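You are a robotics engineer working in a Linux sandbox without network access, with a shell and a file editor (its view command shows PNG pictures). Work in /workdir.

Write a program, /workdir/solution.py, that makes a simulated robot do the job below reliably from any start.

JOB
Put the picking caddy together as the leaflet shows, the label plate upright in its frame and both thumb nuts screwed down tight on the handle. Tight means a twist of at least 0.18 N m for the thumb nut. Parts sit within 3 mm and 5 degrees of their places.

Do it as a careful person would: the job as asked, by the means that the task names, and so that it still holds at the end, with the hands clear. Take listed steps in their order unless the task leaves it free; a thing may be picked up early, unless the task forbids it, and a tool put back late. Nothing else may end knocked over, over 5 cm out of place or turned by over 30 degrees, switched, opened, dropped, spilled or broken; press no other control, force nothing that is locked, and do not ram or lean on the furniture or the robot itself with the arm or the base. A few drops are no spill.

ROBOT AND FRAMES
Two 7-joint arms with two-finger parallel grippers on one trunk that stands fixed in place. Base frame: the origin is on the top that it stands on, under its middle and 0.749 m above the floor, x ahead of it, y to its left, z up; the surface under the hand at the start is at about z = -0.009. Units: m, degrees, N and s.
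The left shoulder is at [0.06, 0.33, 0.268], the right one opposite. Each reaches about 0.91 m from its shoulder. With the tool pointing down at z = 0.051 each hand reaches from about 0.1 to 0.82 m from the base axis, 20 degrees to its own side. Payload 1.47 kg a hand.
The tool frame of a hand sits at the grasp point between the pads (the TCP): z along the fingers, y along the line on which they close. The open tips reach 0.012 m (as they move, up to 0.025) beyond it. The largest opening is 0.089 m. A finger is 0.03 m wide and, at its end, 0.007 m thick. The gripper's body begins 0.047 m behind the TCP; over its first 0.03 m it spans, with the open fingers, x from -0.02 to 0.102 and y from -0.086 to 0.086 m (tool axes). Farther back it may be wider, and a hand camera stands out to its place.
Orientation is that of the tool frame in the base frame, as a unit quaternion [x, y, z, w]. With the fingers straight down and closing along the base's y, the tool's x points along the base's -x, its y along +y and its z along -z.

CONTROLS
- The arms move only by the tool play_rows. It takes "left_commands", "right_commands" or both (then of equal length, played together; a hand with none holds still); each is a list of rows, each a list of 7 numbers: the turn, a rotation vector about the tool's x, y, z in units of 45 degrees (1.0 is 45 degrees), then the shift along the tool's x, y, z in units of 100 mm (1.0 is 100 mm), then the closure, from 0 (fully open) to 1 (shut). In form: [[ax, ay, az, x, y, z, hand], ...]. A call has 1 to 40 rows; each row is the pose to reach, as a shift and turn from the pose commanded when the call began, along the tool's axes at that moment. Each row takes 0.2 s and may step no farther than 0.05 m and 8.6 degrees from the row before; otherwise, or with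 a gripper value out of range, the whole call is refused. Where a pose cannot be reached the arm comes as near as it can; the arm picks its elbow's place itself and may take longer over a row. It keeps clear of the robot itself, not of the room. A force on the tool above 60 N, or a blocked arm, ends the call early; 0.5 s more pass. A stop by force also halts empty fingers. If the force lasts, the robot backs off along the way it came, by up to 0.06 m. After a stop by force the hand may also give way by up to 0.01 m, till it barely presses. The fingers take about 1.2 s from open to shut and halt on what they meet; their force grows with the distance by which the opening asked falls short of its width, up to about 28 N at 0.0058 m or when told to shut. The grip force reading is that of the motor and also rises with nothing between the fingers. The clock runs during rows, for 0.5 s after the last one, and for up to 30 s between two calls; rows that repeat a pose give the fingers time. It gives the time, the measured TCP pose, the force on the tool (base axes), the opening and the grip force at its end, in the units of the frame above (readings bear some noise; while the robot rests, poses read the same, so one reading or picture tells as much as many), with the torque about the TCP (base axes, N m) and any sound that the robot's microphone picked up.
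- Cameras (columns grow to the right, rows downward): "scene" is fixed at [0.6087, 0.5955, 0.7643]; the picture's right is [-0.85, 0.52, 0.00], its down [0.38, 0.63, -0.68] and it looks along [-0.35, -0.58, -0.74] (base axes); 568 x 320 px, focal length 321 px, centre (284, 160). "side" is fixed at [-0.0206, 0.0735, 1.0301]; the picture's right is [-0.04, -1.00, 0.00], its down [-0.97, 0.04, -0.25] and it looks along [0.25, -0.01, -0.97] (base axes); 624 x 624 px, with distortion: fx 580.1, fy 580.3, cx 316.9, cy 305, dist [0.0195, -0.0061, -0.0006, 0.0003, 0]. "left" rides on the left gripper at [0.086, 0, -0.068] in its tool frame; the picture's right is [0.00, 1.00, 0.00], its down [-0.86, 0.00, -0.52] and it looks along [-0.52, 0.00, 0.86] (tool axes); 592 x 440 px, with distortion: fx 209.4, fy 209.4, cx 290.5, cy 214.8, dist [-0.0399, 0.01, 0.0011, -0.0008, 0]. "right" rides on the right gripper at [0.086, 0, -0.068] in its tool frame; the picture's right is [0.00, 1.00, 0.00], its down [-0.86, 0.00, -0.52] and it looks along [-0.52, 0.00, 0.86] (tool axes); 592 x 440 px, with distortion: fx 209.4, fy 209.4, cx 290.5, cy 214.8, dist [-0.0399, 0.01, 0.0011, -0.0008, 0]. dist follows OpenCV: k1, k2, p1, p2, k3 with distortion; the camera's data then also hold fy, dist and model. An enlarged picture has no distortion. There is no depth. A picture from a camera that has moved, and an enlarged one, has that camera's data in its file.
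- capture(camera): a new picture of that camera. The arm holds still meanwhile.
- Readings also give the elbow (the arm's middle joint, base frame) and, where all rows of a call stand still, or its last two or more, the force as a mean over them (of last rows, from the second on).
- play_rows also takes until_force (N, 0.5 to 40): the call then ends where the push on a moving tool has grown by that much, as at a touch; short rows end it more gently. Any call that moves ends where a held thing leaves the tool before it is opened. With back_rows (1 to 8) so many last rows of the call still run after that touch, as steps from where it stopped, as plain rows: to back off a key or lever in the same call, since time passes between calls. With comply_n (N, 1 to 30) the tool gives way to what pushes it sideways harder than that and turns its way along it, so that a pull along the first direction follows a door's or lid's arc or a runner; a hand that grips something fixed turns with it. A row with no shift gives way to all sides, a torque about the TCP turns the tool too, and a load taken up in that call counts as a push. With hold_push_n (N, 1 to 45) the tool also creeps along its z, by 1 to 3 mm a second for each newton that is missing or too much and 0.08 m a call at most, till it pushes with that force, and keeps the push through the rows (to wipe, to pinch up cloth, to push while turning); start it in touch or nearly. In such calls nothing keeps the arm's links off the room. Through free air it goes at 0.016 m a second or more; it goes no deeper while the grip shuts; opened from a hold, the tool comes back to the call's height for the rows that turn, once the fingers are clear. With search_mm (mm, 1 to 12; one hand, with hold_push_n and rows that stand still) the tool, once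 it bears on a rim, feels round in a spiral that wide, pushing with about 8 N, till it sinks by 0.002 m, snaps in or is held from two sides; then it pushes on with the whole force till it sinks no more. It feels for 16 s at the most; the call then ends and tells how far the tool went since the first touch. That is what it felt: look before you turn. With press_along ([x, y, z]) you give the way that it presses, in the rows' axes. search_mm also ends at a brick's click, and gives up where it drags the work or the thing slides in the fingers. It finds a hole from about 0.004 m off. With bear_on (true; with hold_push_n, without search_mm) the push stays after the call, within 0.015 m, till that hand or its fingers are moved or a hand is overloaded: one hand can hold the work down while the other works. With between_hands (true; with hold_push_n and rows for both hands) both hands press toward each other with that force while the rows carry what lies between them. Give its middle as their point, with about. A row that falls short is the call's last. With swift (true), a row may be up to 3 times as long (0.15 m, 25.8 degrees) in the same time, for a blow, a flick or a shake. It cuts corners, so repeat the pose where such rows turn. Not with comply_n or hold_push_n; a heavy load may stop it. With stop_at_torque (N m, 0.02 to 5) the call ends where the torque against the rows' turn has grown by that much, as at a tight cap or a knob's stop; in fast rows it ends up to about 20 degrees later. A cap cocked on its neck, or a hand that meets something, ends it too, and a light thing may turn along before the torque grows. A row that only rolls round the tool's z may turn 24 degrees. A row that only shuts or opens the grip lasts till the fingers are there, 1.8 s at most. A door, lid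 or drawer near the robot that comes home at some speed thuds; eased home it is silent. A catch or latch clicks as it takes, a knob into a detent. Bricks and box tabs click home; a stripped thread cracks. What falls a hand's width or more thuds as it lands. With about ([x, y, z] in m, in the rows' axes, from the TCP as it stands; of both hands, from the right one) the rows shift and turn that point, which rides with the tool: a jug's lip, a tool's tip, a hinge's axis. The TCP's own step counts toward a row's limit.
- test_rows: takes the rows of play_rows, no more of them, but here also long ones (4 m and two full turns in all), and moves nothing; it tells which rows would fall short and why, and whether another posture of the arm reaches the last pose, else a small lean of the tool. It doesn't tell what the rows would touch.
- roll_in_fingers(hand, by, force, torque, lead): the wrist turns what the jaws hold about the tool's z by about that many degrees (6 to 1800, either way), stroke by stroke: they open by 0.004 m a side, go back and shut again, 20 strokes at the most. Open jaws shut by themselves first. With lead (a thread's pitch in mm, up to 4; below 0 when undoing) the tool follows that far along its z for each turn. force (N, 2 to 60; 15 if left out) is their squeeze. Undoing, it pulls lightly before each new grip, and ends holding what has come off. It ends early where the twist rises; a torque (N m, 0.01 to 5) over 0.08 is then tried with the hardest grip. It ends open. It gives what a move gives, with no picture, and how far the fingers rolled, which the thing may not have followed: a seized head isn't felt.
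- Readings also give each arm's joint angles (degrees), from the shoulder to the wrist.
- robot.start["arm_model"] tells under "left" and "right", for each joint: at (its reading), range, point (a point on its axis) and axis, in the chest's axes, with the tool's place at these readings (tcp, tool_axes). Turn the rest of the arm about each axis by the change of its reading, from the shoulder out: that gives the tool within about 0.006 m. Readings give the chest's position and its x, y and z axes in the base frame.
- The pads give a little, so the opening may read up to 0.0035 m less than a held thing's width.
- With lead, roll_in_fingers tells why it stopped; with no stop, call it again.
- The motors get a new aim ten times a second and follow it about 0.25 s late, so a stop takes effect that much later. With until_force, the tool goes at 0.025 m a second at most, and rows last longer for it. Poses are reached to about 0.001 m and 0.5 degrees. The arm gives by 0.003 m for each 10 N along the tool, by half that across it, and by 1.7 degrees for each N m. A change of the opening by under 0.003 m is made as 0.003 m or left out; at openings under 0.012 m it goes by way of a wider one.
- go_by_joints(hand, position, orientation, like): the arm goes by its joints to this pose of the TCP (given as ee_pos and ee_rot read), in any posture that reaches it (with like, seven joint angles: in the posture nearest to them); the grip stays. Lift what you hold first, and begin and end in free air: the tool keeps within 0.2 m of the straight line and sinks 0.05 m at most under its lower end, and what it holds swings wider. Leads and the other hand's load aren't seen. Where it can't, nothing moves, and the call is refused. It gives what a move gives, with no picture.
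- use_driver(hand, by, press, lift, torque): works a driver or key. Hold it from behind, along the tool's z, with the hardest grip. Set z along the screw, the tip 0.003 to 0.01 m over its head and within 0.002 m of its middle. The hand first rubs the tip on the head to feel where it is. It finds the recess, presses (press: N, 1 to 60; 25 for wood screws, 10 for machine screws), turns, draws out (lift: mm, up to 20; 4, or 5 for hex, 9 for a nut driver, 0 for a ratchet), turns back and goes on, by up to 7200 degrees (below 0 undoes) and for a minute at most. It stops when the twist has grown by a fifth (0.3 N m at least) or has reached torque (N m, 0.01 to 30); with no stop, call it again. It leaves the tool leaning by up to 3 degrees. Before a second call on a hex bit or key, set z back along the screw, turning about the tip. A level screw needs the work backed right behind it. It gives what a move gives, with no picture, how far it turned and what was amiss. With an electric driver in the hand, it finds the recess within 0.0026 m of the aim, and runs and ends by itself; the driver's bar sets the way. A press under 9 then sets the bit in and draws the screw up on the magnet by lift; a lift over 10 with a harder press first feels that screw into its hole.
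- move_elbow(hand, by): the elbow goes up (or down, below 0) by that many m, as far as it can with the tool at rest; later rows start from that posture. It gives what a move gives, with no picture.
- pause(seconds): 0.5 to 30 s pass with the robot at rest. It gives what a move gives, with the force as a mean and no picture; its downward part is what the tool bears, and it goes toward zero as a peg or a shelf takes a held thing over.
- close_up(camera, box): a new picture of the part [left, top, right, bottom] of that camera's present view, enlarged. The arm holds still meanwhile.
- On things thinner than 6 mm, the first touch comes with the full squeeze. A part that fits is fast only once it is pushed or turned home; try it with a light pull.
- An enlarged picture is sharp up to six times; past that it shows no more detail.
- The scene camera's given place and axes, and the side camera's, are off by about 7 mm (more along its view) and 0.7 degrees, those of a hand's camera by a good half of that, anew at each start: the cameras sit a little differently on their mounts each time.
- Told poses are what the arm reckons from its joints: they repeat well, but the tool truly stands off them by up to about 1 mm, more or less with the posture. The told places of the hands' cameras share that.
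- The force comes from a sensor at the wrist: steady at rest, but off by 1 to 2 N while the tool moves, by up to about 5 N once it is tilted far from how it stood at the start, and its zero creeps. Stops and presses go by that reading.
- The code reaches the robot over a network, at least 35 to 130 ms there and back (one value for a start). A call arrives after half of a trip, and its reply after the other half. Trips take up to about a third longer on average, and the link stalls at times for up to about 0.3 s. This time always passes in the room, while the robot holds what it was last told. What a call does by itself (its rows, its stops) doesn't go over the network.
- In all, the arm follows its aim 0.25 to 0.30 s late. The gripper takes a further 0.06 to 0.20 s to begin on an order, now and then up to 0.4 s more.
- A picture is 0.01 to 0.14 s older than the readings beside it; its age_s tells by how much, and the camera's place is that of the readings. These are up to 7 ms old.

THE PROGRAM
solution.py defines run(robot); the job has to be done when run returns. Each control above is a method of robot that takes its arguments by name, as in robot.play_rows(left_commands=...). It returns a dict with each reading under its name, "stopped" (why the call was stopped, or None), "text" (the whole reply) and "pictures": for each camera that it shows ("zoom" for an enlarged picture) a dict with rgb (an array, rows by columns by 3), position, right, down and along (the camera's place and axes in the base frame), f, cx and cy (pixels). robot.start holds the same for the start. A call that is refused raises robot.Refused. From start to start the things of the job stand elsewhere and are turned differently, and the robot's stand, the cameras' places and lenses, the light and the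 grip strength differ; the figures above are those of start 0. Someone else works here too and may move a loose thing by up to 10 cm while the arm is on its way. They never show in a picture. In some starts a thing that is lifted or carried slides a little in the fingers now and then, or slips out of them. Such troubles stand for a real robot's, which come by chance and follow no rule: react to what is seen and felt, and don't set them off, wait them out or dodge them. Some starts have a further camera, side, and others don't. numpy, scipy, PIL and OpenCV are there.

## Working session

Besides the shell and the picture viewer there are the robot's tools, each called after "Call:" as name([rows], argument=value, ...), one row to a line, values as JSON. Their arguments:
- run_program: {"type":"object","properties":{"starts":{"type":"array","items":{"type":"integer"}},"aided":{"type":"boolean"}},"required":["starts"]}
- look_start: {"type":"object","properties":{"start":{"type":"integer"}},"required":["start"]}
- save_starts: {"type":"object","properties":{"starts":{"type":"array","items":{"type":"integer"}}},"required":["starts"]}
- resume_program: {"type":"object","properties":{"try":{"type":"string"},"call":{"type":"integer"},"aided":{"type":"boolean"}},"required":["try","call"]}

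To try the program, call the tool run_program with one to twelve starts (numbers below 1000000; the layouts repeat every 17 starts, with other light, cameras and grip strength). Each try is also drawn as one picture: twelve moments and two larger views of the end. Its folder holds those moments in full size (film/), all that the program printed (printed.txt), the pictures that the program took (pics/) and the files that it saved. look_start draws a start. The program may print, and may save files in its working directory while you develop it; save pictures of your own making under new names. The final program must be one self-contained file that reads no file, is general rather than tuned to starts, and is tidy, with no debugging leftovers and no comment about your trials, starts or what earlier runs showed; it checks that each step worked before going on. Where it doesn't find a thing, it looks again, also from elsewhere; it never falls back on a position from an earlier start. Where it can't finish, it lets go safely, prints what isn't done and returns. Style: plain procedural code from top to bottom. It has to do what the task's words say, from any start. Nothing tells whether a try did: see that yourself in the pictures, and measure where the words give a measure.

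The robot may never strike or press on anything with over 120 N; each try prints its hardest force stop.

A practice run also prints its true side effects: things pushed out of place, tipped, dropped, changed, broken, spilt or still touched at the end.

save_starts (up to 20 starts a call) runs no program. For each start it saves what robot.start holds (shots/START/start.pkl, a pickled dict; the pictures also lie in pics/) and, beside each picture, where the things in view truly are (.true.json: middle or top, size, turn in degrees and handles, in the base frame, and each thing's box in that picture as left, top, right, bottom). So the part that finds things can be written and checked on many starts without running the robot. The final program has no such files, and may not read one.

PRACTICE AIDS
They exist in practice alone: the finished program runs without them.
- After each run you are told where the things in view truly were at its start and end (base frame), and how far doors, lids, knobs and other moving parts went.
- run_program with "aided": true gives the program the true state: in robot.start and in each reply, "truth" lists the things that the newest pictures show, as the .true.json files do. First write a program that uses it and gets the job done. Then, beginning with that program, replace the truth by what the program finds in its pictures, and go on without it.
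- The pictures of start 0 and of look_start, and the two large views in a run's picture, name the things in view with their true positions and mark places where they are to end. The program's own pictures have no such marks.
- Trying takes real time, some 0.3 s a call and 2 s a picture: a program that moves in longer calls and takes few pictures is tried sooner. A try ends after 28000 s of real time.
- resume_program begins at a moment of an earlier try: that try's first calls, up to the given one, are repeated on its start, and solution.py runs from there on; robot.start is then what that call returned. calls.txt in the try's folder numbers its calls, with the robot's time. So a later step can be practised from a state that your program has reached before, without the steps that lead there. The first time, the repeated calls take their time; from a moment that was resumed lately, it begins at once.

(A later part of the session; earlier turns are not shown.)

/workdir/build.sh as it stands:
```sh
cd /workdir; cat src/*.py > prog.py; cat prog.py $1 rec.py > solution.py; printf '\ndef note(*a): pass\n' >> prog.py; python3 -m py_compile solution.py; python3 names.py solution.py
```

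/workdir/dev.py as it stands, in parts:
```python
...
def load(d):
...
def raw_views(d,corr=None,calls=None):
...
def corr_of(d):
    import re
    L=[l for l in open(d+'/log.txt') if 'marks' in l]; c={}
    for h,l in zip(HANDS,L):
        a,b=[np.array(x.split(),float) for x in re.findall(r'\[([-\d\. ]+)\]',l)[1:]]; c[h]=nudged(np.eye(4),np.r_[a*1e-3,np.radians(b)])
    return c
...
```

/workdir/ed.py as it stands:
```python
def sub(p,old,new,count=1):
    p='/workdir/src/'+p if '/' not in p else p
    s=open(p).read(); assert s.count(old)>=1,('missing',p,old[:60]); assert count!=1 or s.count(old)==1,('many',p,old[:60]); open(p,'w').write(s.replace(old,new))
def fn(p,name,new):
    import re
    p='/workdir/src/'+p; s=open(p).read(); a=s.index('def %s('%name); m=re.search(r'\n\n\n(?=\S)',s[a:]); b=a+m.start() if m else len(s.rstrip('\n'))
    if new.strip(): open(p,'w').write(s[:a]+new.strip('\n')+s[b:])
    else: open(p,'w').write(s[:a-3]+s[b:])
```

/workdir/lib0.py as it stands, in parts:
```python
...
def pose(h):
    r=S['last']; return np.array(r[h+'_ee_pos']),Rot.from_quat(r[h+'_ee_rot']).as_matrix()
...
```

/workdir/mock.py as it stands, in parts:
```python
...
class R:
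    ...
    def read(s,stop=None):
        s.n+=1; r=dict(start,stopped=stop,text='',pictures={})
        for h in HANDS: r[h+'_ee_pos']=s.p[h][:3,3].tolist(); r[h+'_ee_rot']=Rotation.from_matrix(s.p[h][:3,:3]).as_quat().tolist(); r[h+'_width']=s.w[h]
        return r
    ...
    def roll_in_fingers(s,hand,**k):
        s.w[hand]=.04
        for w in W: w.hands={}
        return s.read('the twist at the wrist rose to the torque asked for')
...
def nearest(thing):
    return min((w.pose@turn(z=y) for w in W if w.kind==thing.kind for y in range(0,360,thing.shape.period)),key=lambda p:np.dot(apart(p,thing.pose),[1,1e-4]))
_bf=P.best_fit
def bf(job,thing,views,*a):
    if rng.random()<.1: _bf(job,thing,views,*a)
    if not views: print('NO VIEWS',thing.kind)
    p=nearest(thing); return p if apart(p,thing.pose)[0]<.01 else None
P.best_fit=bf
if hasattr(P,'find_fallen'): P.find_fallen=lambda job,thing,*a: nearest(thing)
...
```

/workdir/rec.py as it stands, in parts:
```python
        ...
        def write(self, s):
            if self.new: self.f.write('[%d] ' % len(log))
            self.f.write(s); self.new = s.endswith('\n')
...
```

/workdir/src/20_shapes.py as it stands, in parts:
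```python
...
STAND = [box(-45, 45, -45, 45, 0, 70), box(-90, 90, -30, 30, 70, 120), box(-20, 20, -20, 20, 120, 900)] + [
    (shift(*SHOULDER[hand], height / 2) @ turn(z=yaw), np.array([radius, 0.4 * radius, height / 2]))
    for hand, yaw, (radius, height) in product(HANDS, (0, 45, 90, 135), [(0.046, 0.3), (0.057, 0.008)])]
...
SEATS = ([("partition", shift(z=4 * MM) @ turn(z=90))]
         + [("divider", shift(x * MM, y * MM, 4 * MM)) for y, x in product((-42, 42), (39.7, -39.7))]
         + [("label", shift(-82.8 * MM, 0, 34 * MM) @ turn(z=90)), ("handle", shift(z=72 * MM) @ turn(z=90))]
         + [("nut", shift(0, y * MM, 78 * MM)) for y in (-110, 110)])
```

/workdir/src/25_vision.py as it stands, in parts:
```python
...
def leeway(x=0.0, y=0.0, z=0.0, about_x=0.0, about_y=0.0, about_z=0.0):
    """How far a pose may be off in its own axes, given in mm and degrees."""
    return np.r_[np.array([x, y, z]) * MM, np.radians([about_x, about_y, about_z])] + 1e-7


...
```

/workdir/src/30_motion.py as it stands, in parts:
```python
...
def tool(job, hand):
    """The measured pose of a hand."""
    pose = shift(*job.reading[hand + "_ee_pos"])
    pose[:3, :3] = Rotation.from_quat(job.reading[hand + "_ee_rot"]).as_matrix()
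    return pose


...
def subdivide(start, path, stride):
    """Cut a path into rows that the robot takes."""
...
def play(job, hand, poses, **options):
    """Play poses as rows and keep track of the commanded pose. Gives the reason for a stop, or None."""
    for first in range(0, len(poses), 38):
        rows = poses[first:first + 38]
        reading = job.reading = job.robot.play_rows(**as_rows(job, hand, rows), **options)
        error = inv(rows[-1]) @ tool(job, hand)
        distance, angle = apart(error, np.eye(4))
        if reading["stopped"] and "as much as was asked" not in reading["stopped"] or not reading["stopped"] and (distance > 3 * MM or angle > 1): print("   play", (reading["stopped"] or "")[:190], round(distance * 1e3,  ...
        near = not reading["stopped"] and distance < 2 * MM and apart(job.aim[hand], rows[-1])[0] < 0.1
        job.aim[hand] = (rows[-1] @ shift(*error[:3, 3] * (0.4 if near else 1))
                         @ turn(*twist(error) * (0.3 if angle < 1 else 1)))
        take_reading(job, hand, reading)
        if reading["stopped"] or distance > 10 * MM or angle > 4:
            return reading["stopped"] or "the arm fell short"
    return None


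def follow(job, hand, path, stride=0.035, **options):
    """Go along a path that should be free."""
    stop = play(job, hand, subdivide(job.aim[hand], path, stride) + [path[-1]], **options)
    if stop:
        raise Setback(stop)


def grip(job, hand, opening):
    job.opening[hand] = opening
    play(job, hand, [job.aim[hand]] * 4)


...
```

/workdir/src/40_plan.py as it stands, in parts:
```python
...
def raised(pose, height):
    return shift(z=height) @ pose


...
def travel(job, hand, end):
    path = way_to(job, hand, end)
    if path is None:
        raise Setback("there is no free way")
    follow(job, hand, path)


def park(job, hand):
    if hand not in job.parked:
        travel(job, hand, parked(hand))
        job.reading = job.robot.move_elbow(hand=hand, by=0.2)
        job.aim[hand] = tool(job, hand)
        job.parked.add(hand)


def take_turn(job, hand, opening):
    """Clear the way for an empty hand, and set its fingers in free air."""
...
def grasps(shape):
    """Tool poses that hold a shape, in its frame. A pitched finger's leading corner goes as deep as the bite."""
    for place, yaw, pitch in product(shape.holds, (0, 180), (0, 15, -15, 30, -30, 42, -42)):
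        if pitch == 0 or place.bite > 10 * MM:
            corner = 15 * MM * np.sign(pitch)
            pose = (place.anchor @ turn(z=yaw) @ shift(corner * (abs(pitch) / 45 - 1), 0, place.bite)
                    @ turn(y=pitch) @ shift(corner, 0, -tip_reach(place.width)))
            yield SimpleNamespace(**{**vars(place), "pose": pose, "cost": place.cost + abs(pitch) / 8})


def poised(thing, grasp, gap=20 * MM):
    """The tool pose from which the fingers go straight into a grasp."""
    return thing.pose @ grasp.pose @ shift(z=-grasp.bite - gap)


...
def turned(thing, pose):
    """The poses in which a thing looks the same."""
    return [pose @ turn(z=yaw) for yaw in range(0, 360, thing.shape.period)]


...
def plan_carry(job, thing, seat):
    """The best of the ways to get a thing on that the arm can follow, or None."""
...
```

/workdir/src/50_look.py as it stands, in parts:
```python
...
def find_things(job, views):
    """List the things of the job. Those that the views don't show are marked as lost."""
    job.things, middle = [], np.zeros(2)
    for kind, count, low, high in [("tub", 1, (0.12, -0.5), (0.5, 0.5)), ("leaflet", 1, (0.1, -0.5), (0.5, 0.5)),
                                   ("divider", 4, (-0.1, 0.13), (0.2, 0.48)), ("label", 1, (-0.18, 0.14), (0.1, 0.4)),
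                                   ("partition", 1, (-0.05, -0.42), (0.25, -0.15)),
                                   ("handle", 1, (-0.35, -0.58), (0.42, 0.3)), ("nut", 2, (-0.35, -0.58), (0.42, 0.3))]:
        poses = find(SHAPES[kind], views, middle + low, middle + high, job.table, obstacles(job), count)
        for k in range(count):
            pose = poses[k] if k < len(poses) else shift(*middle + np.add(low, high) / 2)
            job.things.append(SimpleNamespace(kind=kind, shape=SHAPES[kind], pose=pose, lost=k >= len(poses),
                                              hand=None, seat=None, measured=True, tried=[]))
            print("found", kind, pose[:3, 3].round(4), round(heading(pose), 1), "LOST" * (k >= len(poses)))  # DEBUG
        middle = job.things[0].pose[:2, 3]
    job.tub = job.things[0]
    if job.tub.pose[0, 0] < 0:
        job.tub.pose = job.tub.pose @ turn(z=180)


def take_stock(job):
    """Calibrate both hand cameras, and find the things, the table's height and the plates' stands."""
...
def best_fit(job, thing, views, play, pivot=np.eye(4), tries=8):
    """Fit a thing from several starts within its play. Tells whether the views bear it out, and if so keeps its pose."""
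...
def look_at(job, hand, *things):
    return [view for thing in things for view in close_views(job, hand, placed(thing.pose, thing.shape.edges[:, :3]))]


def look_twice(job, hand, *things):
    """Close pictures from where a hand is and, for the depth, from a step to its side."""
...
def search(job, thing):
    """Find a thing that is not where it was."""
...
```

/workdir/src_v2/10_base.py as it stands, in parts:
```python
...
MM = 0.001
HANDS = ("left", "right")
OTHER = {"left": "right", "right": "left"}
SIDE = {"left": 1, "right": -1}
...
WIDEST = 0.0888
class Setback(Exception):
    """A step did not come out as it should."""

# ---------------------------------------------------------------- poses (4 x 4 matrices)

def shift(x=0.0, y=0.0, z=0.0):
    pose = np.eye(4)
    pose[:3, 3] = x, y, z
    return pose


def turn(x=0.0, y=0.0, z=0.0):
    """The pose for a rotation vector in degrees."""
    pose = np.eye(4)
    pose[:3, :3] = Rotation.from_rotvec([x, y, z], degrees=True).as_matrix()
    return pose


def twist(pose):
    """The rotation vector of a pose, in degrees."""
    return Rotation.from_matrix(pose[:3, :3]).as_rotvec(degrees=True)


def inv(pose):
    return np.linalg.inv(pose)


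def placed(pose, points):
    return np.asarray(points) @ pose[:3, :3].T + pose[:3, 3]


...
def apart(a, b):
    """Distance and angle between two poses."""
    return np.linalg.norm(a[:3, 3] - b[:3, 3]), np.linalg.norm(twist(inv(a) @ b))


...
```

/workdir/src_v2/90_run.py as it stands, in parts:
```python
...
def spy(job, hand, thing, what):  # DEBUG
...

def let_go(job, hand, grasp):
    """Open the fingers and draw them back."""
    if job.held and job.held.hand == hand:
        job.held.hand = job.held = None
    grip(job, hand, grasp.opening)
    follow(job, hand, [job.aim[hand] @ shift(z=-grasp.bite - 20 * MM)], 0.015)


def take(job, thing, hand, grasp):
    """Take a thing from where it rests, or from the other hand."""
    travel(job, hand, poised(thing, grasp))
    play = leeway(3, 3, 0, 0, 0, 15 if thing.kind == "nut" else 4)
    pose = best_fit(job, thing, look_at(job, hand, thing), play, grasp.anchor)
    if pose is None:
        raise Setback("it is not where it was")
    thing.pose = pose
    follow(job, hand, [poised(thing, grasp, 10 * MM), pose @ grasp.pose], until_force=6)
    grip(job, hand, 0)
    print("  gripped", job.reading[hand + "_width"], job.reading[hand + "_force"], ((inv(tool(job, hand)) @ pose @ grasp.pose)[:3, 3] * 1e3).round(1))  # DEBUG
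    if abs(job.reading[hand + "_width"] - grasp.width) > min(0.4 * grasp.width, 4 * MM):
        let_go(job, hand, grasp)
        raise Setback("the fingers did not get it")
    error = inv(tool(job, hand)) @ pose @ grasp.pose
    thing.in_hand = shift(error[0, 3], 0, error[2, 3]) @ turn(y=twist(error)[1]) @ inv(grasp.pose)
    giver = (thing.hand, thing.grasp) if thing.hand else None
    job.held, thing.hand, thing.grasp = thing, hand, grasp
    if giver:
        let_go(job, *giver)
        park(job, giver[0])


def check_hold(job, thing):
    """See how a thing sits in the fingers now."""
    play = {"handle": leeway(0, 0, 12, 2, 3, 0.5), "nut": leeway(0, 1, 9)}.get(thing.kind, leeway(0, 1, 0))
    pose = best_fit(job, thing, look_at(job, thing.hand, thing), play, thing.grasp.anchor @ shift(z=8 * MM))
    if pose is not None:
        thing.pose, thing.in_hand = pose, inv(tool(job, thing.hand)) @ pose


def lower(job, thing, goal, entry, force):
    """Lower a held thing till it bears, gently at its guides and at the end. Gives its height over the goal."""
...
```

```bash
cd /workdir && python3 - <<'E'
from ed import *
s=open('src/90_run.py').read()
head=s[:s.index('def let_go')]
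open('src/90_run.py','w').write(head+'''def let_go(job, hand, grasp):
    """Open the fingers and draw them back."""
    if job.held and job.held.hand == hand:
        job.held.hand = job.held = None
    grip(job, hand, grasp.opening)
    follow(job, hand, [job.aim[hand] @ shift(z=-grasp.bite - 20 * MM)], 0.015)


def take(job, thing, hand, grasp):
    """Take a thing from where it rests, or from the other hand."""
    travel(job, hand, poised(thing, grasp))
    lean = 0 if np.abs(thing.pose[2, :3]).max() > 0.9999 else 3
    play = leeway(3, 3, 1 + lean / 2, lean, lean, 20 if thing.kind == "nut" else 3)
    pivot = inv(thing.pose) @ shift(*(thing.pose @ grasp.anchor)[:3, 3])
    if not best_fit(job, thing, look_twice(job, hand, thing), play, pivot):
        raise Setback("it is not where it was")
    target = thing.pose @ grasp.pose
    follow(job, hand, [poised(thing, grasp, 10 * MM), target], until_force=6)
    grip(job, hand, 0)
    error = inv(tool(job, hand)) @ target
    print("  gripped", job.reading[hand + "_width"], job.reading[hand + "_force"], (error[:3, 3] * 1e3).round(1))  # DEBUG
    if abs(job.reading[hand + "_width"] - grasp.width) > min(0.4 * grasp.width, 4 * MM):
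        let_go(job, hand, grasp)
        raise Setback("the fingers did not get it")
    giver = (thing.hand, thing.grasp) if thing.hand else None
    job.held, thing.hand = thing, hand
    thing.grasp = altered(grasp, pose=grasp.pose @ inv(shift(error[0, 3], 0, error[2, 3]) @ turn(y=twist(error)[1])))
    if giver:
        let_go(job, *giver)


def check_hold(job, thing, views, play, tries=8):
    """See how a thing sits in the fingers now. Tells whether the views show that."""
    seen = best_fit(job, thing, views, play, thing.grasp.anchor @ shift(z=8 * MM), tries)
    thing.grasp = altered(thing.grasp, pose=inv(thing.pose) @ tool(job, thing.hand))
    return seen


def hold_out(job, thing, goal, second):
    """Hold a thing out to the other hand, which comes up to look at it."""
    other = OTHER[thing.hand]
    travel(job, thing.hand, goal @ thing.grasp.pose)
    take_turn(job, other, second.opening)
    travel(job, other, poised(thing, second, 60 * MM))
    thing.measured = check_hold(job, thing, look_twice(job, other, thing), leeway(10, 1, 10, 1, 18, 1), 60)


def lower(job, thing, goal, entry, force):
    """Lower a held thing till it bears, gently at its guides and at the end. Gives its height over the goal."""
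    target, rows = goal @ thing.grasp.pose, [job.aim[thing.hand]]
    for height, stride in ((entry + 10 * MM, 5), (entry - 5 * MM, 1.5), (10 * MM, 5), (-4 * MM, 1.5)):
        if height < rows[-1][2, 3] - target[2, 3]:
            rows += subdivide(rows[-1], [raised(target, height)], stride * MM)
    play(job, thing.hand, rows[1:], until_force=force)
    print("  down", ((inv(goal) @ thing.pose)[:3, 3] * 1e3).round(1), job.reading[thing.hand + "_force"], job.reading[thing.hand + "_ft_torque"])  # DEBUG
    return thing.pose[2, 3] - goal[2, 3]


def set_down(job, thing, goal):
    hand = thing.hand
    travel(job, hand, raised(goal @ thing.grasp.pose, 25 * MM))
    lower(job, thing, goal, 0, 4)
    let_go(job, hand, thing.grasp)
    thing.pose, thing.measured = goal, True


def feel_in(job, thing, goal):
    """Feel round for the way in. Gives the thing's height over the goal."""
    hand = thing.hand
    play(job, hand, [job.aim[hand]] * 10, hold_push_n=8, search_mm=4, press_along=(-job.aim[hand][2, :3]).tolist())
    print("  feel", ((inv(goal) @ thing.pose)[:3, 3] * 1e3).round(1), job.reading[hand + "_force"])  # DEBUG
    return thing.pose[2, 3] - goal[2, 3]


def insert(job, thing, seat):
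    """Bring a held thing over its seat, take a close look, and lower it in."""
    hand, shape = thing.hand, thing.shape
    hover = raised(job.tub.pose @ seat @ thing.grasp.pose, shape.entry + 25 * MM)
    travel(job, hand, hover)
    best_fit(job, job.tub, look_at(job, hand, job.tub), leeway(2, 2, 0, 0, 0, 0.5), tries=4)
    play = {"handle": leeway(0, 0, 12, 2, 3, 0.5), "nut": leeway(0, 1, 9)}.get(thing.kind, leeway(0, 1, 0))
    check_hold(job, thing, look_at(job, hand, thing), play)
    spy(job, hand, thing, "hover")  # DEBUG
    goal = job.tub.pose @ seat
    if lower(job, thing, goal, shape.entry, 7) > shape.slack and feel_in(job, thing, goal) > shape.slack:
        spy(job, hand, thing, "stuck")  # DEBUG
        thing.measured = False
        follow(job, hand, [raised(job.aim[hand], hover[2, 3] - job.aim[hand][2, 3])], 0.005)
        raise Setback("it does not go in")


def screw_down(job, nut):
    """Turn a nut that is held on its stud till it is tight."""
    hand = nut.hand
    nut.hand = job.held = None
    for _ in range(5):
        job.reading = job.robot.roll_in_fingers(hand=hand, by=1080, force=20, torque=0.26, lead=1.0)
        job.aim[hand] = tool(job, hand)
        print("  roll", [l for l in job.reading["text"].split("\\n") if not l.startswith(("left", "right", "chest", "clock"))])  # DEBUG
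        if job.reading["stopped"]:
            break
    nut.tight = "torque asked for" in (job.reading["stopped"] or "")


# ---------------------------------------------------------------- the job

def offset(job, thing, seat):
    """How far a thing is from its seat, sideways and in height."""
    x, y, z = np.abs(placed(inv(job.tub.pose @ seat), thing.pose[:3, 3]))
    return max(x, y), z


def is_seated(job, thing, seat):
    upright = min(apart(thing.pose, pose)[1] for pose in turned(thing, job.tub.pose @ seat)) < 4
    return not thing.hand and max(offset(job, thing, seat)) < 2.8 * MM and (thing.tight if thing.kind == "nut" else upright)


def advance(job, thing, seat):
    """Take one step toward getting a thing into its seat."""
    plan = plan_carry(job, thing, seat)
    if plan is None:
        raise Setback("no hand can take it")
    hand = plan.hand
    if hand != thing.hand:
        take(job, thing, hand, plan.grasp)
    park(job, OTHER[hand])
    if plan.purpose == "hand":
        hold_out(job, thing, plan.goal, plan.second)
    elif plan.purpose == "table":
        set_down(job, thing, plan.goal)
    else:
        seat = inv(job.tub.pose) @ plan.goal
        aside, height = offset(job, thing, seat)
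        if thing.kind == "nut" and aside < 4 * MM and height < thing.shape.slack:
            screw_down(job, thing)
        else:
            insert(job, thing, seat)
        let_go(job, hand, thing.grasp)
        thing.pose = job.tub.pose @ seat
        play = {"nut": leeway(2, 2, 8, 0, 0, 22), "handle": leeway(2, 2, 6, 0, 1, 1)}.get(thing.kind, leeway(1, 2, 5, 0, 0, 2))
        if not best_fit(job, thing, look_twice(job, hand, thing), play, tries=16):
            raise Setback("it is not in its place")
        spy(job, hand, thing, "in")  # DEBUG


def install(job, thing, seat):
    """Get a thing into its seat, whatever befalls it on the way. Tells whether it is there."""
    for _ in range(14):
        try:
            if thing.lost:
                search(job, thing)
            else:
                advance(job, thing, seat)
            if is_seated(job, thing, seat):
                print("DONE", thing.kind)  # DEBUG
                thing.pose, thing.seated = job.tub.pose @ seat, True
                return True
        except (Setback, job.robot.Refused) as setback:
            print("SETBACK", thing.kind, setback)  # DEBUG
            if "nowhere" in str(setback): break  # DEBUG
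            thing.lost = thing.hand is None
    return False


def begin(robot):
    job = SimpleNamespace(robot=robot, reading=robot.start, opening=dict.fromkeys(HANDS, WIDEST), parked=set(),
                          correction=dict.fromkeys(HANDS, np.eye(4)), lens={}, things=[], fixtures=list(STAND),
                          table=-5 * MM, held=None)
    np.set_printoptions(suppress=True, linewidth=200)  # DEBUG
    job.aim = {hand: tool(job, hand) for hand in HANDS}
    for hand in HANDS:
        up = raised(job.aim[hand], max(0.32 - job.aim[hand][2, 3], 0))
        follow(job, hand, [up, up @ turn(z=job.reading[hand + "_joint angles"][6] * SIDE[hand] / 3)])
        park(job, hand)
    take_stock(job)
    return job


def run(robot):
    job = begin(robot)
    for kind, seat in SEATS:
        thing = min((thing for thing in job.things if thing.kind == kind and not thing.seated), key=lambda thing: thing.pose[1, 3])
        if not install(job, thing, seat):
            print("FAILED", kind)
            return
    for hand in HANDS:
        park(job, hand)
    print("ALL DONE")
''')
sub('50_look.py','hand=None, seat=None, measured=True, tried=[]','hand=None, seated=False, tight=False, measured=True, tried=[]')
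sub('10_base.py','''

# ---------------------------------------------------------------- poses''','''

def altered(record, **changes):
    return SimpleNamespace(**{**vars(record), **changes})


# ---------------------------------------------------------------- poses''')
sub('40_plan.py','''yield SimpleNamespace(**{**vars(place), "pose": pose, "cost": place.cost + abs(pitch) / 8})''','''yield altered(place, pose=pose, cost=place.cost + abs(pitch) / 8)''')
sub('30_motion.py','''"as much as was asked" not in reading["stopped"] or''','''"as much as was asked" not in reading["stopped"] and "it sank" not in reading["stopped"] or''')
E
cat >> dev.py <<'E'
def fits(d,kinds,lo=0,hi=1e9):
    N=[n for n in pickle.load(open(d+'/notes.pkl','rb')) if n[1]=='refit' and n[2] in kinds and lo<=n[0]<=hi]
    C=lambda n: range(n[0]-n[4]+1,n[0]+1) if isinstance(n[4],int) else n[4]
    V={v.call:v for v in raw_views(d,corr_of(d),{c for n in N for c in C(n)})}
    return [SimpleNamespace(call=n[0],kind=n[2],held=n[3],views=[V[c] for c in C(n) if c in V],before=n[5],pose=n[6],tub=n[7],boxes=n[8],play=n[9],pivot=n[10],d=d) for n in N]
E
export OMP_NUM_THREADS=1; sh build.sh; python3 mock.py 5 2>&1 | grep -v "found\|refit\|gripped" | cut -c1-150 | tail -48
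```

```text
table -0.0043 [0.3 0.3 0.3 0.3 0.3 0.3 0.3 0.3 0.3 0.3 0.3]
 plan partition right seat0.0 [  0.37  22.71   0.07 250.29  -0.    -0.  ] [  0.47  60.9    0.07 212.1   -0.    -0.  ] 1 0.004 [ 0.  0. 67.]
Traceback (most recent call last):
  File "/workdir/mock.py", line 66, in <module>
    t0=time.time(); r=R(); P.run(r); print('calls',r.n,'pics',r.pics,'rows',r.rows,'cpu',round(time.time()-t0))
                           ~~~~~^^^
  File "/workdir/prog.py", line 1214, in run
    if not install(job, thing, seat):
           ~~~~~~~^^^^^^^^^^^^^^^^^^
  File "/workdir/prog.py", line 1184, in install
    advance(job, thing, seat)
    ~~~~~~~^^^^^^^^^^^^^^^^^^
  File "/workdir/prog.py", line 1156, in advance
    take(job, thing, hand, plan.grasp)
    ~~~~^^^^^^^^^^^^^^^^^^^^^^^^^^^^^^
  File "/workdir/prog.py", line 1046, in take
    if not best_fit(job, thing, look_twice(job, hand, thing), play, pivot):
           ~~~~~~~~^^^^^^^^^^^^^^^^^^^^^^^^^^^^^^^^^^^^^^^^^^^^^^^^^^^^^^^
ValueError: The truth value of an array with more than one element is ambiguous. Use a.any() or a.all()
```

```bash
cd /workdir && python3 - <<'E'
from ed import *
sub('90_run.py','''    nut.hand = job.held = None
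''','')
sub('/workdir/mock.py','''def bf(job,thing,views,*a):
    if rng.random()<.1: _bf(job,thing,views,*a)
''','''def bf(job,thing,views,*a,**k):
    if rng.random()<.1: q=thing.pose; _bf(job,thing,views,*a,**k); thing.pose=q
''')
sub('/workdir/mock.py','''p=nearest(thing); return p if apart(p,thing.pose)[0]<.01 else None''','''p=nearest(thing)
    if apart(p,thing.pose)[0]<.01: thing.pose=p; return True''')
E
export OMP_NUM_THREADS=1; sh build.sh; python3 mock.py 5 2>&1 | grep -v "found\|refit\|gripped\|down" | cut -c1-150 | tail -48
```

```text
table -0.0043 [0.3 0.3 0.3 0.3 0.3 0.3 0.3 0.3 0.3 0.3 0.3]
 plan partition right seat0.0 [  0.37  22.71   0.07 250.29  -0.    -0.  ] [  0.47  60.9    0.07 212.1   -0.    -0.  ] 1 0.004 [ 0.  0. 67.]
DONE partition
 plan divider left seat0.3 [  0.29  -9.66   0.07 192.66   0.    -0.  ] [  0.39 -46.37   0.07 229.37   0.    -0.  ] 1 0.003 [ 0.  0. 64.]
DONE divider
 plan divider left seat0.0 [  0.28   0.41   0.07 182.59   0.    -0.  ] [  0.35 -56.33   0.07 239.33   0.    -0.  ] 1 0.003 [ 0.  0. 64.]
DONE divider
 plan divider left seat0.0 [  0.28  10.63   0.07 172.37   0.    -0.  ] [  0.34 -36.98   0.07 219.98   0.    -0.  ] 1 0.003 [ 0.  0. 64.]
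DONE divider
 plan divider left seat0.0 [  0.29  20.42   0.07 162.58   0.    -0.  ] [  0.28 -47.51   0.07 230.51   0.    -0.  ] 1 0.003 [ 0.  0. 64.]
DONE divider
 plan label right seat4.9 [  0.68  75.63   0.07 197.37  14.98   0.79] [  0.43  70.08   0.1  202.92  14.98   0.79] 3 0.003 [ 0.  0. 50.]
DONE label
 plan handle right seat0.1 [  0.26  18.71   0.06 269.29  -0.    -0.  ] [  0.47  60.9    0.13 212.1   -0.    -0.  ] 1 0.016 [-0.  0. 64.]
DONE handle
 plan nut right table9.9 [  0.11  67.84   0.03 153.66 -19.88  22.47] [  0.32  40.47   0.03 117.03  11.48  27.72] 1 0.027 [ 0.  0. 16.]
 plan nut right seat0.6 [  0.32  41.19   0.02 161.31   0.    -0.  ] [  0.39  52.18   0.1  198.32   0.    -0.  ] 1 0.027 [ 0.  0. 16.]
 plan nut right seat1.8 [  0.39  52.18   0.1  198.32   0.    -0.  ] [  0.39  52.18   0.1  243.32   0.     0.  ] 1 0.027 [ 0.  0. 16.]
  roll ['']
DONE nut
 plan nut right seat0.6 [  0.26  71.08   0.02 187.42  -0.     0.  ] [  0.57  66.79   0.1  183.71  -0.     0.  ] 1 0.027 [ 0.  0. 16.]
 plan nut left seat2.2 [  0.26 -31.17   0.1  146.67  -0.    -0.  ] [  0.26 -31.17   0.1  146.67  -0.    -0.  ] 1 0.027 [ 0.  0. 16.]
  roll ['']
DONE nut
ALL DONE
calls 294 pics 122 rows 1528 cpu 18
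```

Call:
run_program(starts=[5,6,9,13,14,3,18,19,21,24], aided=true)

```text
start 5: the program ran to its end; ended at 155 s after 95 calls; force stops 0; side effects: none; picture: runs/016_start5/film.png
truly, at the start (base frame, m): long partition middle [0.404, -0.186, 0.034], turned -87.0 degrees; short divider middle [0.334, 0.432, 0.033], turned 3.0 degrees; short divider middle [0.337, 0.382, 0.033], turned 3.0 degrees; short divider middle [0.339, 0.332, 0.033], turned 3.0 degrees; short divider middle [0.342, 0.282, 0.033], turned 3.0 degrees; label plate middle [0.229, 0.332, 0.026], turned -87.0 degrees; carry handle middle [0.308, -0.246, 0.028], turned -72.0 degrees; thumb nut middle [0.099, -0.229, 0.004], turned 19.0 degrees; thumb nut middle [0.145, -0.082, 0.004], turned 146.0 degrees; leaflet middle [0.609, 0.068, 0.128], turned -71.0 degrees; caddy tub middle [0.287, 0.084, 0.041], turned -87.0 degrees
truly, at the end (base frame, m): long partition middle [0.322, 0.053, 0.066], turned -86.0 degrees; short divider middle [0.334, 0.432, 0.033], turned 3.0 degrees; short divider middle [0.337, 0.382, 0.033], turned 3.0 degrees; short divider middle [0.339, 0.332, 0.033], turned 3.0 degrees; short divider middle [0.342, 0.282, 0.033], turned 3.0 degrees; label plate middle [0.229, 0.332, 0.026], turned -87.0 degrees; carry handle middle [0.308, -0.246, 0.028], turned -72.0 degrees; thumb nut middle [0.099, -0.229, 0.004], turned 19.0 degrees; thumb nut middle [0.145, -0.082, 0.004], turned 146.0 degrees; caddy tub middle [0.287, 0.084, 0.041], turned -87.0 degrees; leaflet middle [0.609, 0.068, 0.128], turned -71.0 degrees
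[95] FAILED partition

start 6: the program ran to its end; ended at 841 s after 408 calls; force stops 0; side effects: none; picture: runs/016_start6/film.png
truly, at the start (base frame, m): long partition middle [0.353, -0.503, 0.029], turned -90.0 degrees; short divider middle [0.313, 0.117, 0.028], turned 0.0 degrees; short divider middle [0.313, 0.067, 0.028], turned 0.0 degrees; short divider middle [0.313, 0.017, 0.028], turned 0.0 degrees; short divider middle [0.313, -0.033, 0.028], turned 0.0 degrees; label plate middle [0.203, 0.022, 0.021], turned -90.0 degrees; carry handle middle [0.046, -0.544, 0.023], turned -128.0 degrees; thumb nut middle [0.394, -0.233, -0.001], turned 80.0 degrees; thumb nut middle [0.262, -0.474, -0.001], turned 30.0 degrees; leaflet middle [0.57, -0.165, 0.123], turned -77.0 degrees; caddy tub middle [0.249, -0.228, 0.036], turned -90.0 degrees
truly, at the end (base frame, m): long partition middle [0.254, -0.229, 0.028], turned 90.0 degrees; short divider middle [0.214, -0.188, 0.027], turned 0.0 degrees; short divider middle [0.294, -0.187, 0.027], turned 0.0 degrees; short divider middle [0.215, -0.272, 0.027], turned 0.0 degrees; short divider middle [0.293, -0.271, 0.027], turned 0.0 degrees; label plate middle [0.171, -0.229, 0.05], turned -90.0 degrees; carry handle middle [0.254, -0.23, 0.095], turned 90.0 degrees; thumb nut middle [0.253, -0.119, 0.077], turned 120.0 degrees; thumb nut middle [0.254, -0.339, 0.077], turned -15.0 degrees
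[408] ALL DONE

start 9: the program ran to its end; ended at 1026 s after 1068 calls; force stops 0; side effects: none; picture: runs/016_start9/film.png
truly, at the start (base frame, m): long partition middle [0.355, -0.365, 0.035], turned -97.0 degrees; short divider middle [0.387, 0.255, 0.033], turned -7.0 degrees; short divider middle [0.381, 0.205, 0.033], turned -7.0 degrees; short divider middle [0.375, 0.156, 0.033], turned -7.0 degrees; short divider middle [0.37, 0.106, 0.033], turned -7.0 degrees; label plate middle [0.267, 0.173, 0.026], turned -97.0 degrees; carry handle middle [0.468, -0.438, 0.028], turned -100.0 degrees; thumb nut middle [0.118, -0.266, 0.004], turned -7.0 degrees; thumb nut middle [0.293, -0.315, 0.004], turned 172.0 degrees; leaflet middle [0.63, -0.074, 0.129], turned -107.0 degrees; caddy tub middle [0.284, -0.08, 0.041], turned -97.0 degrees
truly, at the end (base frame, m): long partition middle [0.287, -0.08, 0.034], turned 84.0 degrees; short divider middle [0.252, -0.035, 0.032], turned -6.0 degrees; short divider middle [0.331, -0.043, 0.032], turned -7.0 degrees; short divider middle [0.243, -0.118, 0.032], turned -6.0 degrees; short divider middle [0.322, -0.126, 0.032], turned -7.0 degrees; label plate middle [0.205, -0.072, 0.055], turned -96.0 degrees; carry handle middle [0.288, -0.081, 0.1], turned 84.0 degrees; thumb nut middle [0.118, -0.266, 0.004], turned -7.0 degrees; thumb nut middle [0.274, -0.19, 0.082], turned -158.0 degrees; caddy tub middle [0.283, -0.08, 0.041], turned -96.0 degrees
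[1068] FAILED nut

start 13: the program ran to its end; ended at 941 s after 506 calls; force stops 0; side effects: none; picture: runs/016_start13/film.png
truly, at the start (base frame, m): long partition middle [0.423, -0.225, 0.03], turned -84.0 degrees; short divider middle [0.32, 0.388, 0.029], turned 6.0 degrees; short divider middle [0.325, 0.338, 0.029], turned 6.0 degrees; short divider middle [0.33, 0.289, 0.029], turned 6.0 degrees; short divider middle [0.335, 0.239, 0.029], turned 6.0 degrees; label plate middle [0.22, 0.282, 0.022], turned -84.0 degrees; carry handle middle [0.354, -0.272, 0.024], turned -101.0 degrees; thumb nut middle [0.169, -0.28, 0.0], turned -168.0 degrees; thumb nut middle [0.228, -0.226, 0.0], turned 64.0 degrees; leaflet middle [0.548, 0.201, 0.124], turned -70.0 degrees; caddy tub middle [0.292, 0.038, 0.037], turned -84.0 degrees
truly, at the end (base frame, m): long partition middle [0.297, 0.038, 0.029], turned -84.0 degrees; short divider middle [0.252, 0.075, 0.028], turned 6.0 degrees; short divider middle [0.331, 0.084, 0.028], turned 6.0 degrees; short divider middle [0.262, -0.008, 0.028], turned 6.0 degrees; short divider middle [0.341, 0.0, 0.028], turned 6.0 degrees; label plate middle [0.215, 0.029, 0.051], turned -84.0 degrees; carry handle middle [0.296, 0.037, 0.095], turned -84.0 degrees; thumb nut middle [0.308, -0.071, 0.077], turned 130.0 degrees; thumb nut middle [0.285, 0.148, 0.077], turned -20.0 degrees
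[506] ALL DONE

start 14: the program ran to its end; ended at 451 s after 360 calls; force stops 0; side effects: none; picture: runs/016_start14/film.png
truly, at the start (base frame, m): long partition middle [0.423, -0.251, 0.036], turned -83.0 degrees; short divider middle [0.309, 0.36, 0.034], turned 7.0 degrees; short divider middle [0.315, 0.31, 0.034], turned 7.0 degrees; short divider middle [0.321, 0.261, 0.034], turned 7.0 degrees; short divider middle [0.327, 0.211, 0.034], turned 7.0 degrees; label plate middle [0.211, 0.253, 0.027], turned -83.0 degrees; carry handle middle [0.322, -0.406, 0.029], turned 13.0 degrees; thumb nut middle [0.558, -0.265, 0.005], turned -39.0 degrees; thumb nut middle [0.28, -0.262, 0.005], turned 135.0 degrees; leaflet middle [0.582, 0.013, 0.13], turned -91.0 degrees; caddy tub middle [0.287, 0.01, 0.042], turned -83.0 degrees
truly, at the end (base frame, m): long partition middle [0.292, 0.009, 0.035], turned -83.0 degrees; short divider middle [0.248, 0.046, 0.033], turned 7.0 degrees; short divider middle [0.326, 0.056, 0.033], turned 7.0 degrees; short divider middle [0.257, -0.037, 0.033], turned 6.0 degrees; short divider middle [0.336, -0.027, 0.033], turned 7.0 degrees; label plate middle [0.209, -0.001, 0.056], turned -83.0 degrees; carry handle middle [0.42, 0.281, 0.029], turned 90.0 degrees; thumb nut middle [0.558, -0.265, 0.005], turned -39.0 degrees; thumb nut middle [0.28, -0.262, 0.005], turned 135.0 degrees; leaflet middle [0.582, 0.013, 0.13], turned -91.0 degrees; caddy tub middle [0.288, 0.009, 0.042], turned -83.0 degrees
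[360] FAILED handle

start 3: the program ran to its end; ended at 864 s after 504 calls; force stops 0; side effects: none; picture: runs/016_start3/film.png
truly, at the start (base frame, m): long partition middle [0.372, -0.123, 0.031], turned -93.0 degrees; short divider middle [0.364, 0.498, 0.03], turned -3.0 degrees; short divider middle [0.361, 0.448, 0.03], turned -3.0 degrees; short divider middle [0.359, 0.398, 0.03], turned -3.0 degrees; short divider middle [0.356, 0.348, 0.03], turned -3.0 degrees; label plate middle [0.249, 0.409, 0.023], turned -93.0 degrees; carry handle middle [0.192, -0.012, 0.025], turned 170.0 degrees; thumb nut middle [0.423, 0.195, 0.001], turned 19.0 degrees; thumb nut middle [0.127, -0.205, 0.001], turned -101.0 degrees; leaflet middle [0.599, 0.186, 0.125], turned -106.0 degrees; caddy tub middle [0.283, 0.157, 0.038], turned -93.0 degrees
truly, at the end (base frame, m): long partition middle [0.287, 0.157, 0.03], turned -93.0 degrees; short divider middle [0.25, 0.201, 0.029], turned -3.0 degrees; short divider middle [0.328, 0.197, 0.029], turned -3.0 degrees; short divider middle [0.246, 0.117, 0.029], turned -3.0 degrees; short divider middle [0.325, 0.112, 0.029], turned -3.0 degrees; label plate middle [0.205, 0.16, 0.052], turned 87.0 degrees; carry handle middle [0.288, 0.156, 0.097], turned 87.0 degrees; thumb nut middle [0.293, 0.267, 0.079], turned -16.0 degrees; thumb nut middle [0.282, 0.047, 0.079], turned 161.0 degrees
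[504] ALL DONE

start 18: the program ran to its end; ended at 790 s after 552 calls; force stops 0; side effects: none; picture: runs/016_start18/film.png
truly, at the start (base frame, m): long partition middle [0.375, -0.181, 0.029], turned -89.0 degrees; short divider middle [0.321, 0.438, 0.028], turned 1.0 degrees; short divider middle [0.322, 0.388, 0.028], turned 1.0 degrees; short divider middle [0.323, 0.338, 0.028], turned 1.0 degrees; short divider middle [0.324, 0.288, 0.028], turned 1.0 degrees; label plate middle [0.213, 0.34, 0.021], turned -89.0 degrees; carry handle middle [0.27, -0.206, 0.023], turned -83.0 degrees; thumb nut middle [0.13, 0.018, -0.001], turned 30.0 degrees; thumb nut middle [0.095, -0.193, -0.001], turned 72.0 degrees; leaflet middle [0.5, 0.15, 0.123], turned -89.0 degrees; caddy tub middle [0.265, 0.091, 0.036], turned -89.0 degrees
truly, at the end (base frame, m): long partition middle [0.268, 0.09, 0.028], turned -89.0 degrees; short divider middle [0.228, 0.131, 0.027], turned 1.0 degrees; short divider middle [0.307, 0.133, 0.027], turned 1.0 degrees; short divider middle [0.23, 0.047, 0.027], turned 1.0 degrees; short divider middle [0.308, 0.049, 0.027], turned 2.0 degrees; label plate middle [0.186, 0.089, 0.05], turned 91.0 degrees; carry handle middle [0.268, 0.09, 0.095], turned -89.0 degrees; thumb nut middle [0.13, 0.018, -0.001], turned 30.0 degrees; thumb nut middle [0.271, -0.02, 0.076], turned 77.0 degrees; caddy tub middle [0.265, 0.09, 0.036], turned -89.0 degrees
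[552] FAILED nut

start 19: the program ran to its end; ended at 269 s after 193 calls; force stops 0; side effects: none; picture: runs/016_start19/film.png
truly, at the start (base frame, m): long partition middle [0.406, 0.0, 0.029], turned -96.0 degrees; short divider middle [0.431, 0.621, 0.028], turned -6.0 degrees; short divider middle [0.425, 0.571, 0.028], turned -6.0 degrees; short divider middle [0.42, 0.522, 0.028], turned -6.0 degrees; short divider middle [0.415, 0.472, 0.028], turned -6.0 degrees; label plate middle [0.311, 0.538, 0.021], turned -96.0 degrees; carry handle middle [0.195, -0.114, 0.023], turned 21.0 degrees; thumb nut middle [0.488, 0.043, -0.001], turned 23.0 degrees; thumb nut middle [0.583, 0.007, -0.001], turned -76.0 degrees; caddy tub middle [0.331, 0.285, 0.036], turned -96.0 degrees; leaflet middle [0.614, 0.359, 0.124], turned -98.0 degrees
truly, at the end (base frame, m): long partition middle [0.335, 0.285, 0.028], turned -96.0 degrees; short divider middle [0.431, 0.621, 0.028], turned -6.0 degrees; short divider middle [0.474, 0.521, 0.005], turned 18.0 degrees; short divider middle [0.291, 0.247, 0.027], turned -6.0 degrees; short divider middle [0.37, 0.239, 0.027], turned -6.0 degrees; label plate middle [0.311, 0.538, 0.021], turned -96.0 degrees; carry handle middle [0.195, -0.114, 0.023], turned 21.0 degrees; thumb nut middle [0.488, 0.043, -0.001], turned 23.0 degrees; thumb nut middle [0.583, 0.007, -0.001], turned -76.0 degrees; leaflet middle [0.614, 0.359, 0.124], turned -98.0 degrees; caddy tub middle [0.331, 0.285, 0.036], turned -96.0 degrees
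[193] FAILED divider

start 21: the program ran to its end; ended at 364 s after 249 calls; force stops 0; side effects: none; picture: runs/016_start21/film.png
truly, at the start (base frame, m): long partition middle [0.333, -0.226, 0.033], turned -96.0 degrees; short divider middle [0.358, 0.395, 0.031], turned -6.0 degrees; short divider middle [0.353, 0.345, 0.031], turned -6.0 degrees; short divider middle [0.348, 0.296, 0.031], turned -6.0 degrees; short divider middle [0.342, 0.246, 0.031], turned -6.0 degrees; label plate middle [0.239, 0.312, 0.024], turned -96.0 degrees; carry handle middle [0.043, -0.174, 0.026], turned 170.0 degrees; thumb nut middle [0.13, 0.114, 0.002], turned 0.0 degrees; thumb nut middle [0.398, -0.196, 0.002], turned 155.0 degrees; leaflet middle [0.593, -0.036, 0.127], turned -89.0 degrees; caddy tub middle [0.259, 0.059, 0.039], turned -96.0 degrees
truly, at the end (base frame, m): long partition middle [0.263, 0.057, 0.032], turned -96.0 degrees; short divider middle [0.444, 0.416, -0.004], turned -47.0 degrees; short divider middle [0.308, 0.094, 0.03], turned -6.0 degrees; short divider middle [0.22, 0.019, 0.03], turned 174.0 degrees; short divider middle [0.298, 0.011, 0.03], turned -6.0 degrees; label plate middle [0.239, 0.312, 0.024], turned -96.0 degrees; carry handle middle [0.043, -0.174, 0.026], turned 170.0 degrees; thumb nut middle [0.13, 0.114, 0.002], turned 0.0 degrees; thumb nut middle [0.398, -0.196, 0.002], turned 155.0 degrees; caddy tub middle [0.26, 0.058, 0.039], turned -96.0 degrees
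[249] FAILED divider

start 24: the program ran to its end; ended at 390 s after 264 calls; force stops 0; side effects: none; picture: runs/016_start24/film.png
truly, at the start (base frame, m): long partition middle [0.352, -0.106, 0.034], turned -94.0 degrees; short divider middle [0.357, 0.515, 0.033], turned -4.0 degrees; short divider middle [0.353, 0.465, 0.033], turned -4.0 degrees; short divider middle [0.35, 0.415, 0.033], turned -4.0 degrees; short divider middle [0.346, 0.365, 0.033], turned -4.0 degrees; label plate middle [0.24, 0.428, 0.026], turned -94.0 degrees; carry handle middle [0.165, -0.21, 0.028], turned 150.0 degrees; thumb nut middle [0.316, -0.013, 0.004], turned -92.0 degrees; thumb nut middle [0.146, -0.038, 0.004], turned -170.0 degrees; leaflet middle [0.572, 0.146, 0.128], turned -98.0 degrees; caddy tub middle [0.268, 0.176, 0.041], turned -94.0 degrees
truly, at the end (base frame, m): long partition middle [0.273, 0.174, 0.033], turned -94.0 degrees; short divider middle [0.236, 0.219, 0.032], turned -4.0 degrees; short divider middle [0.315, 0.214, 0.032], turned -4.0 degrees; short divider middle [0.23, 0.135, 0.032], turned -4.0 degrees; short divider middle [0.31, 0.13, 0.032], turned -4.0 degrees; label plate middle [0.192, 0.177, 0.068], turned 99.0 degrees; carry handle middle [0.165, -0.21, 0.028], turned 150.0 degrees; thumb nut middle [0.316, -0.013, 0.004], turned -92.0 degrees; thumb nut middle [0.146, -0.038, 0.004], turned -170.0 degrees; caddy tub middle [0.269, 0.175, 0.041], turned -94.0 degrees; leaflet middle [0.572, 0.146, 0.128], turned -98.0 degrees
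[264] FAILED label
```

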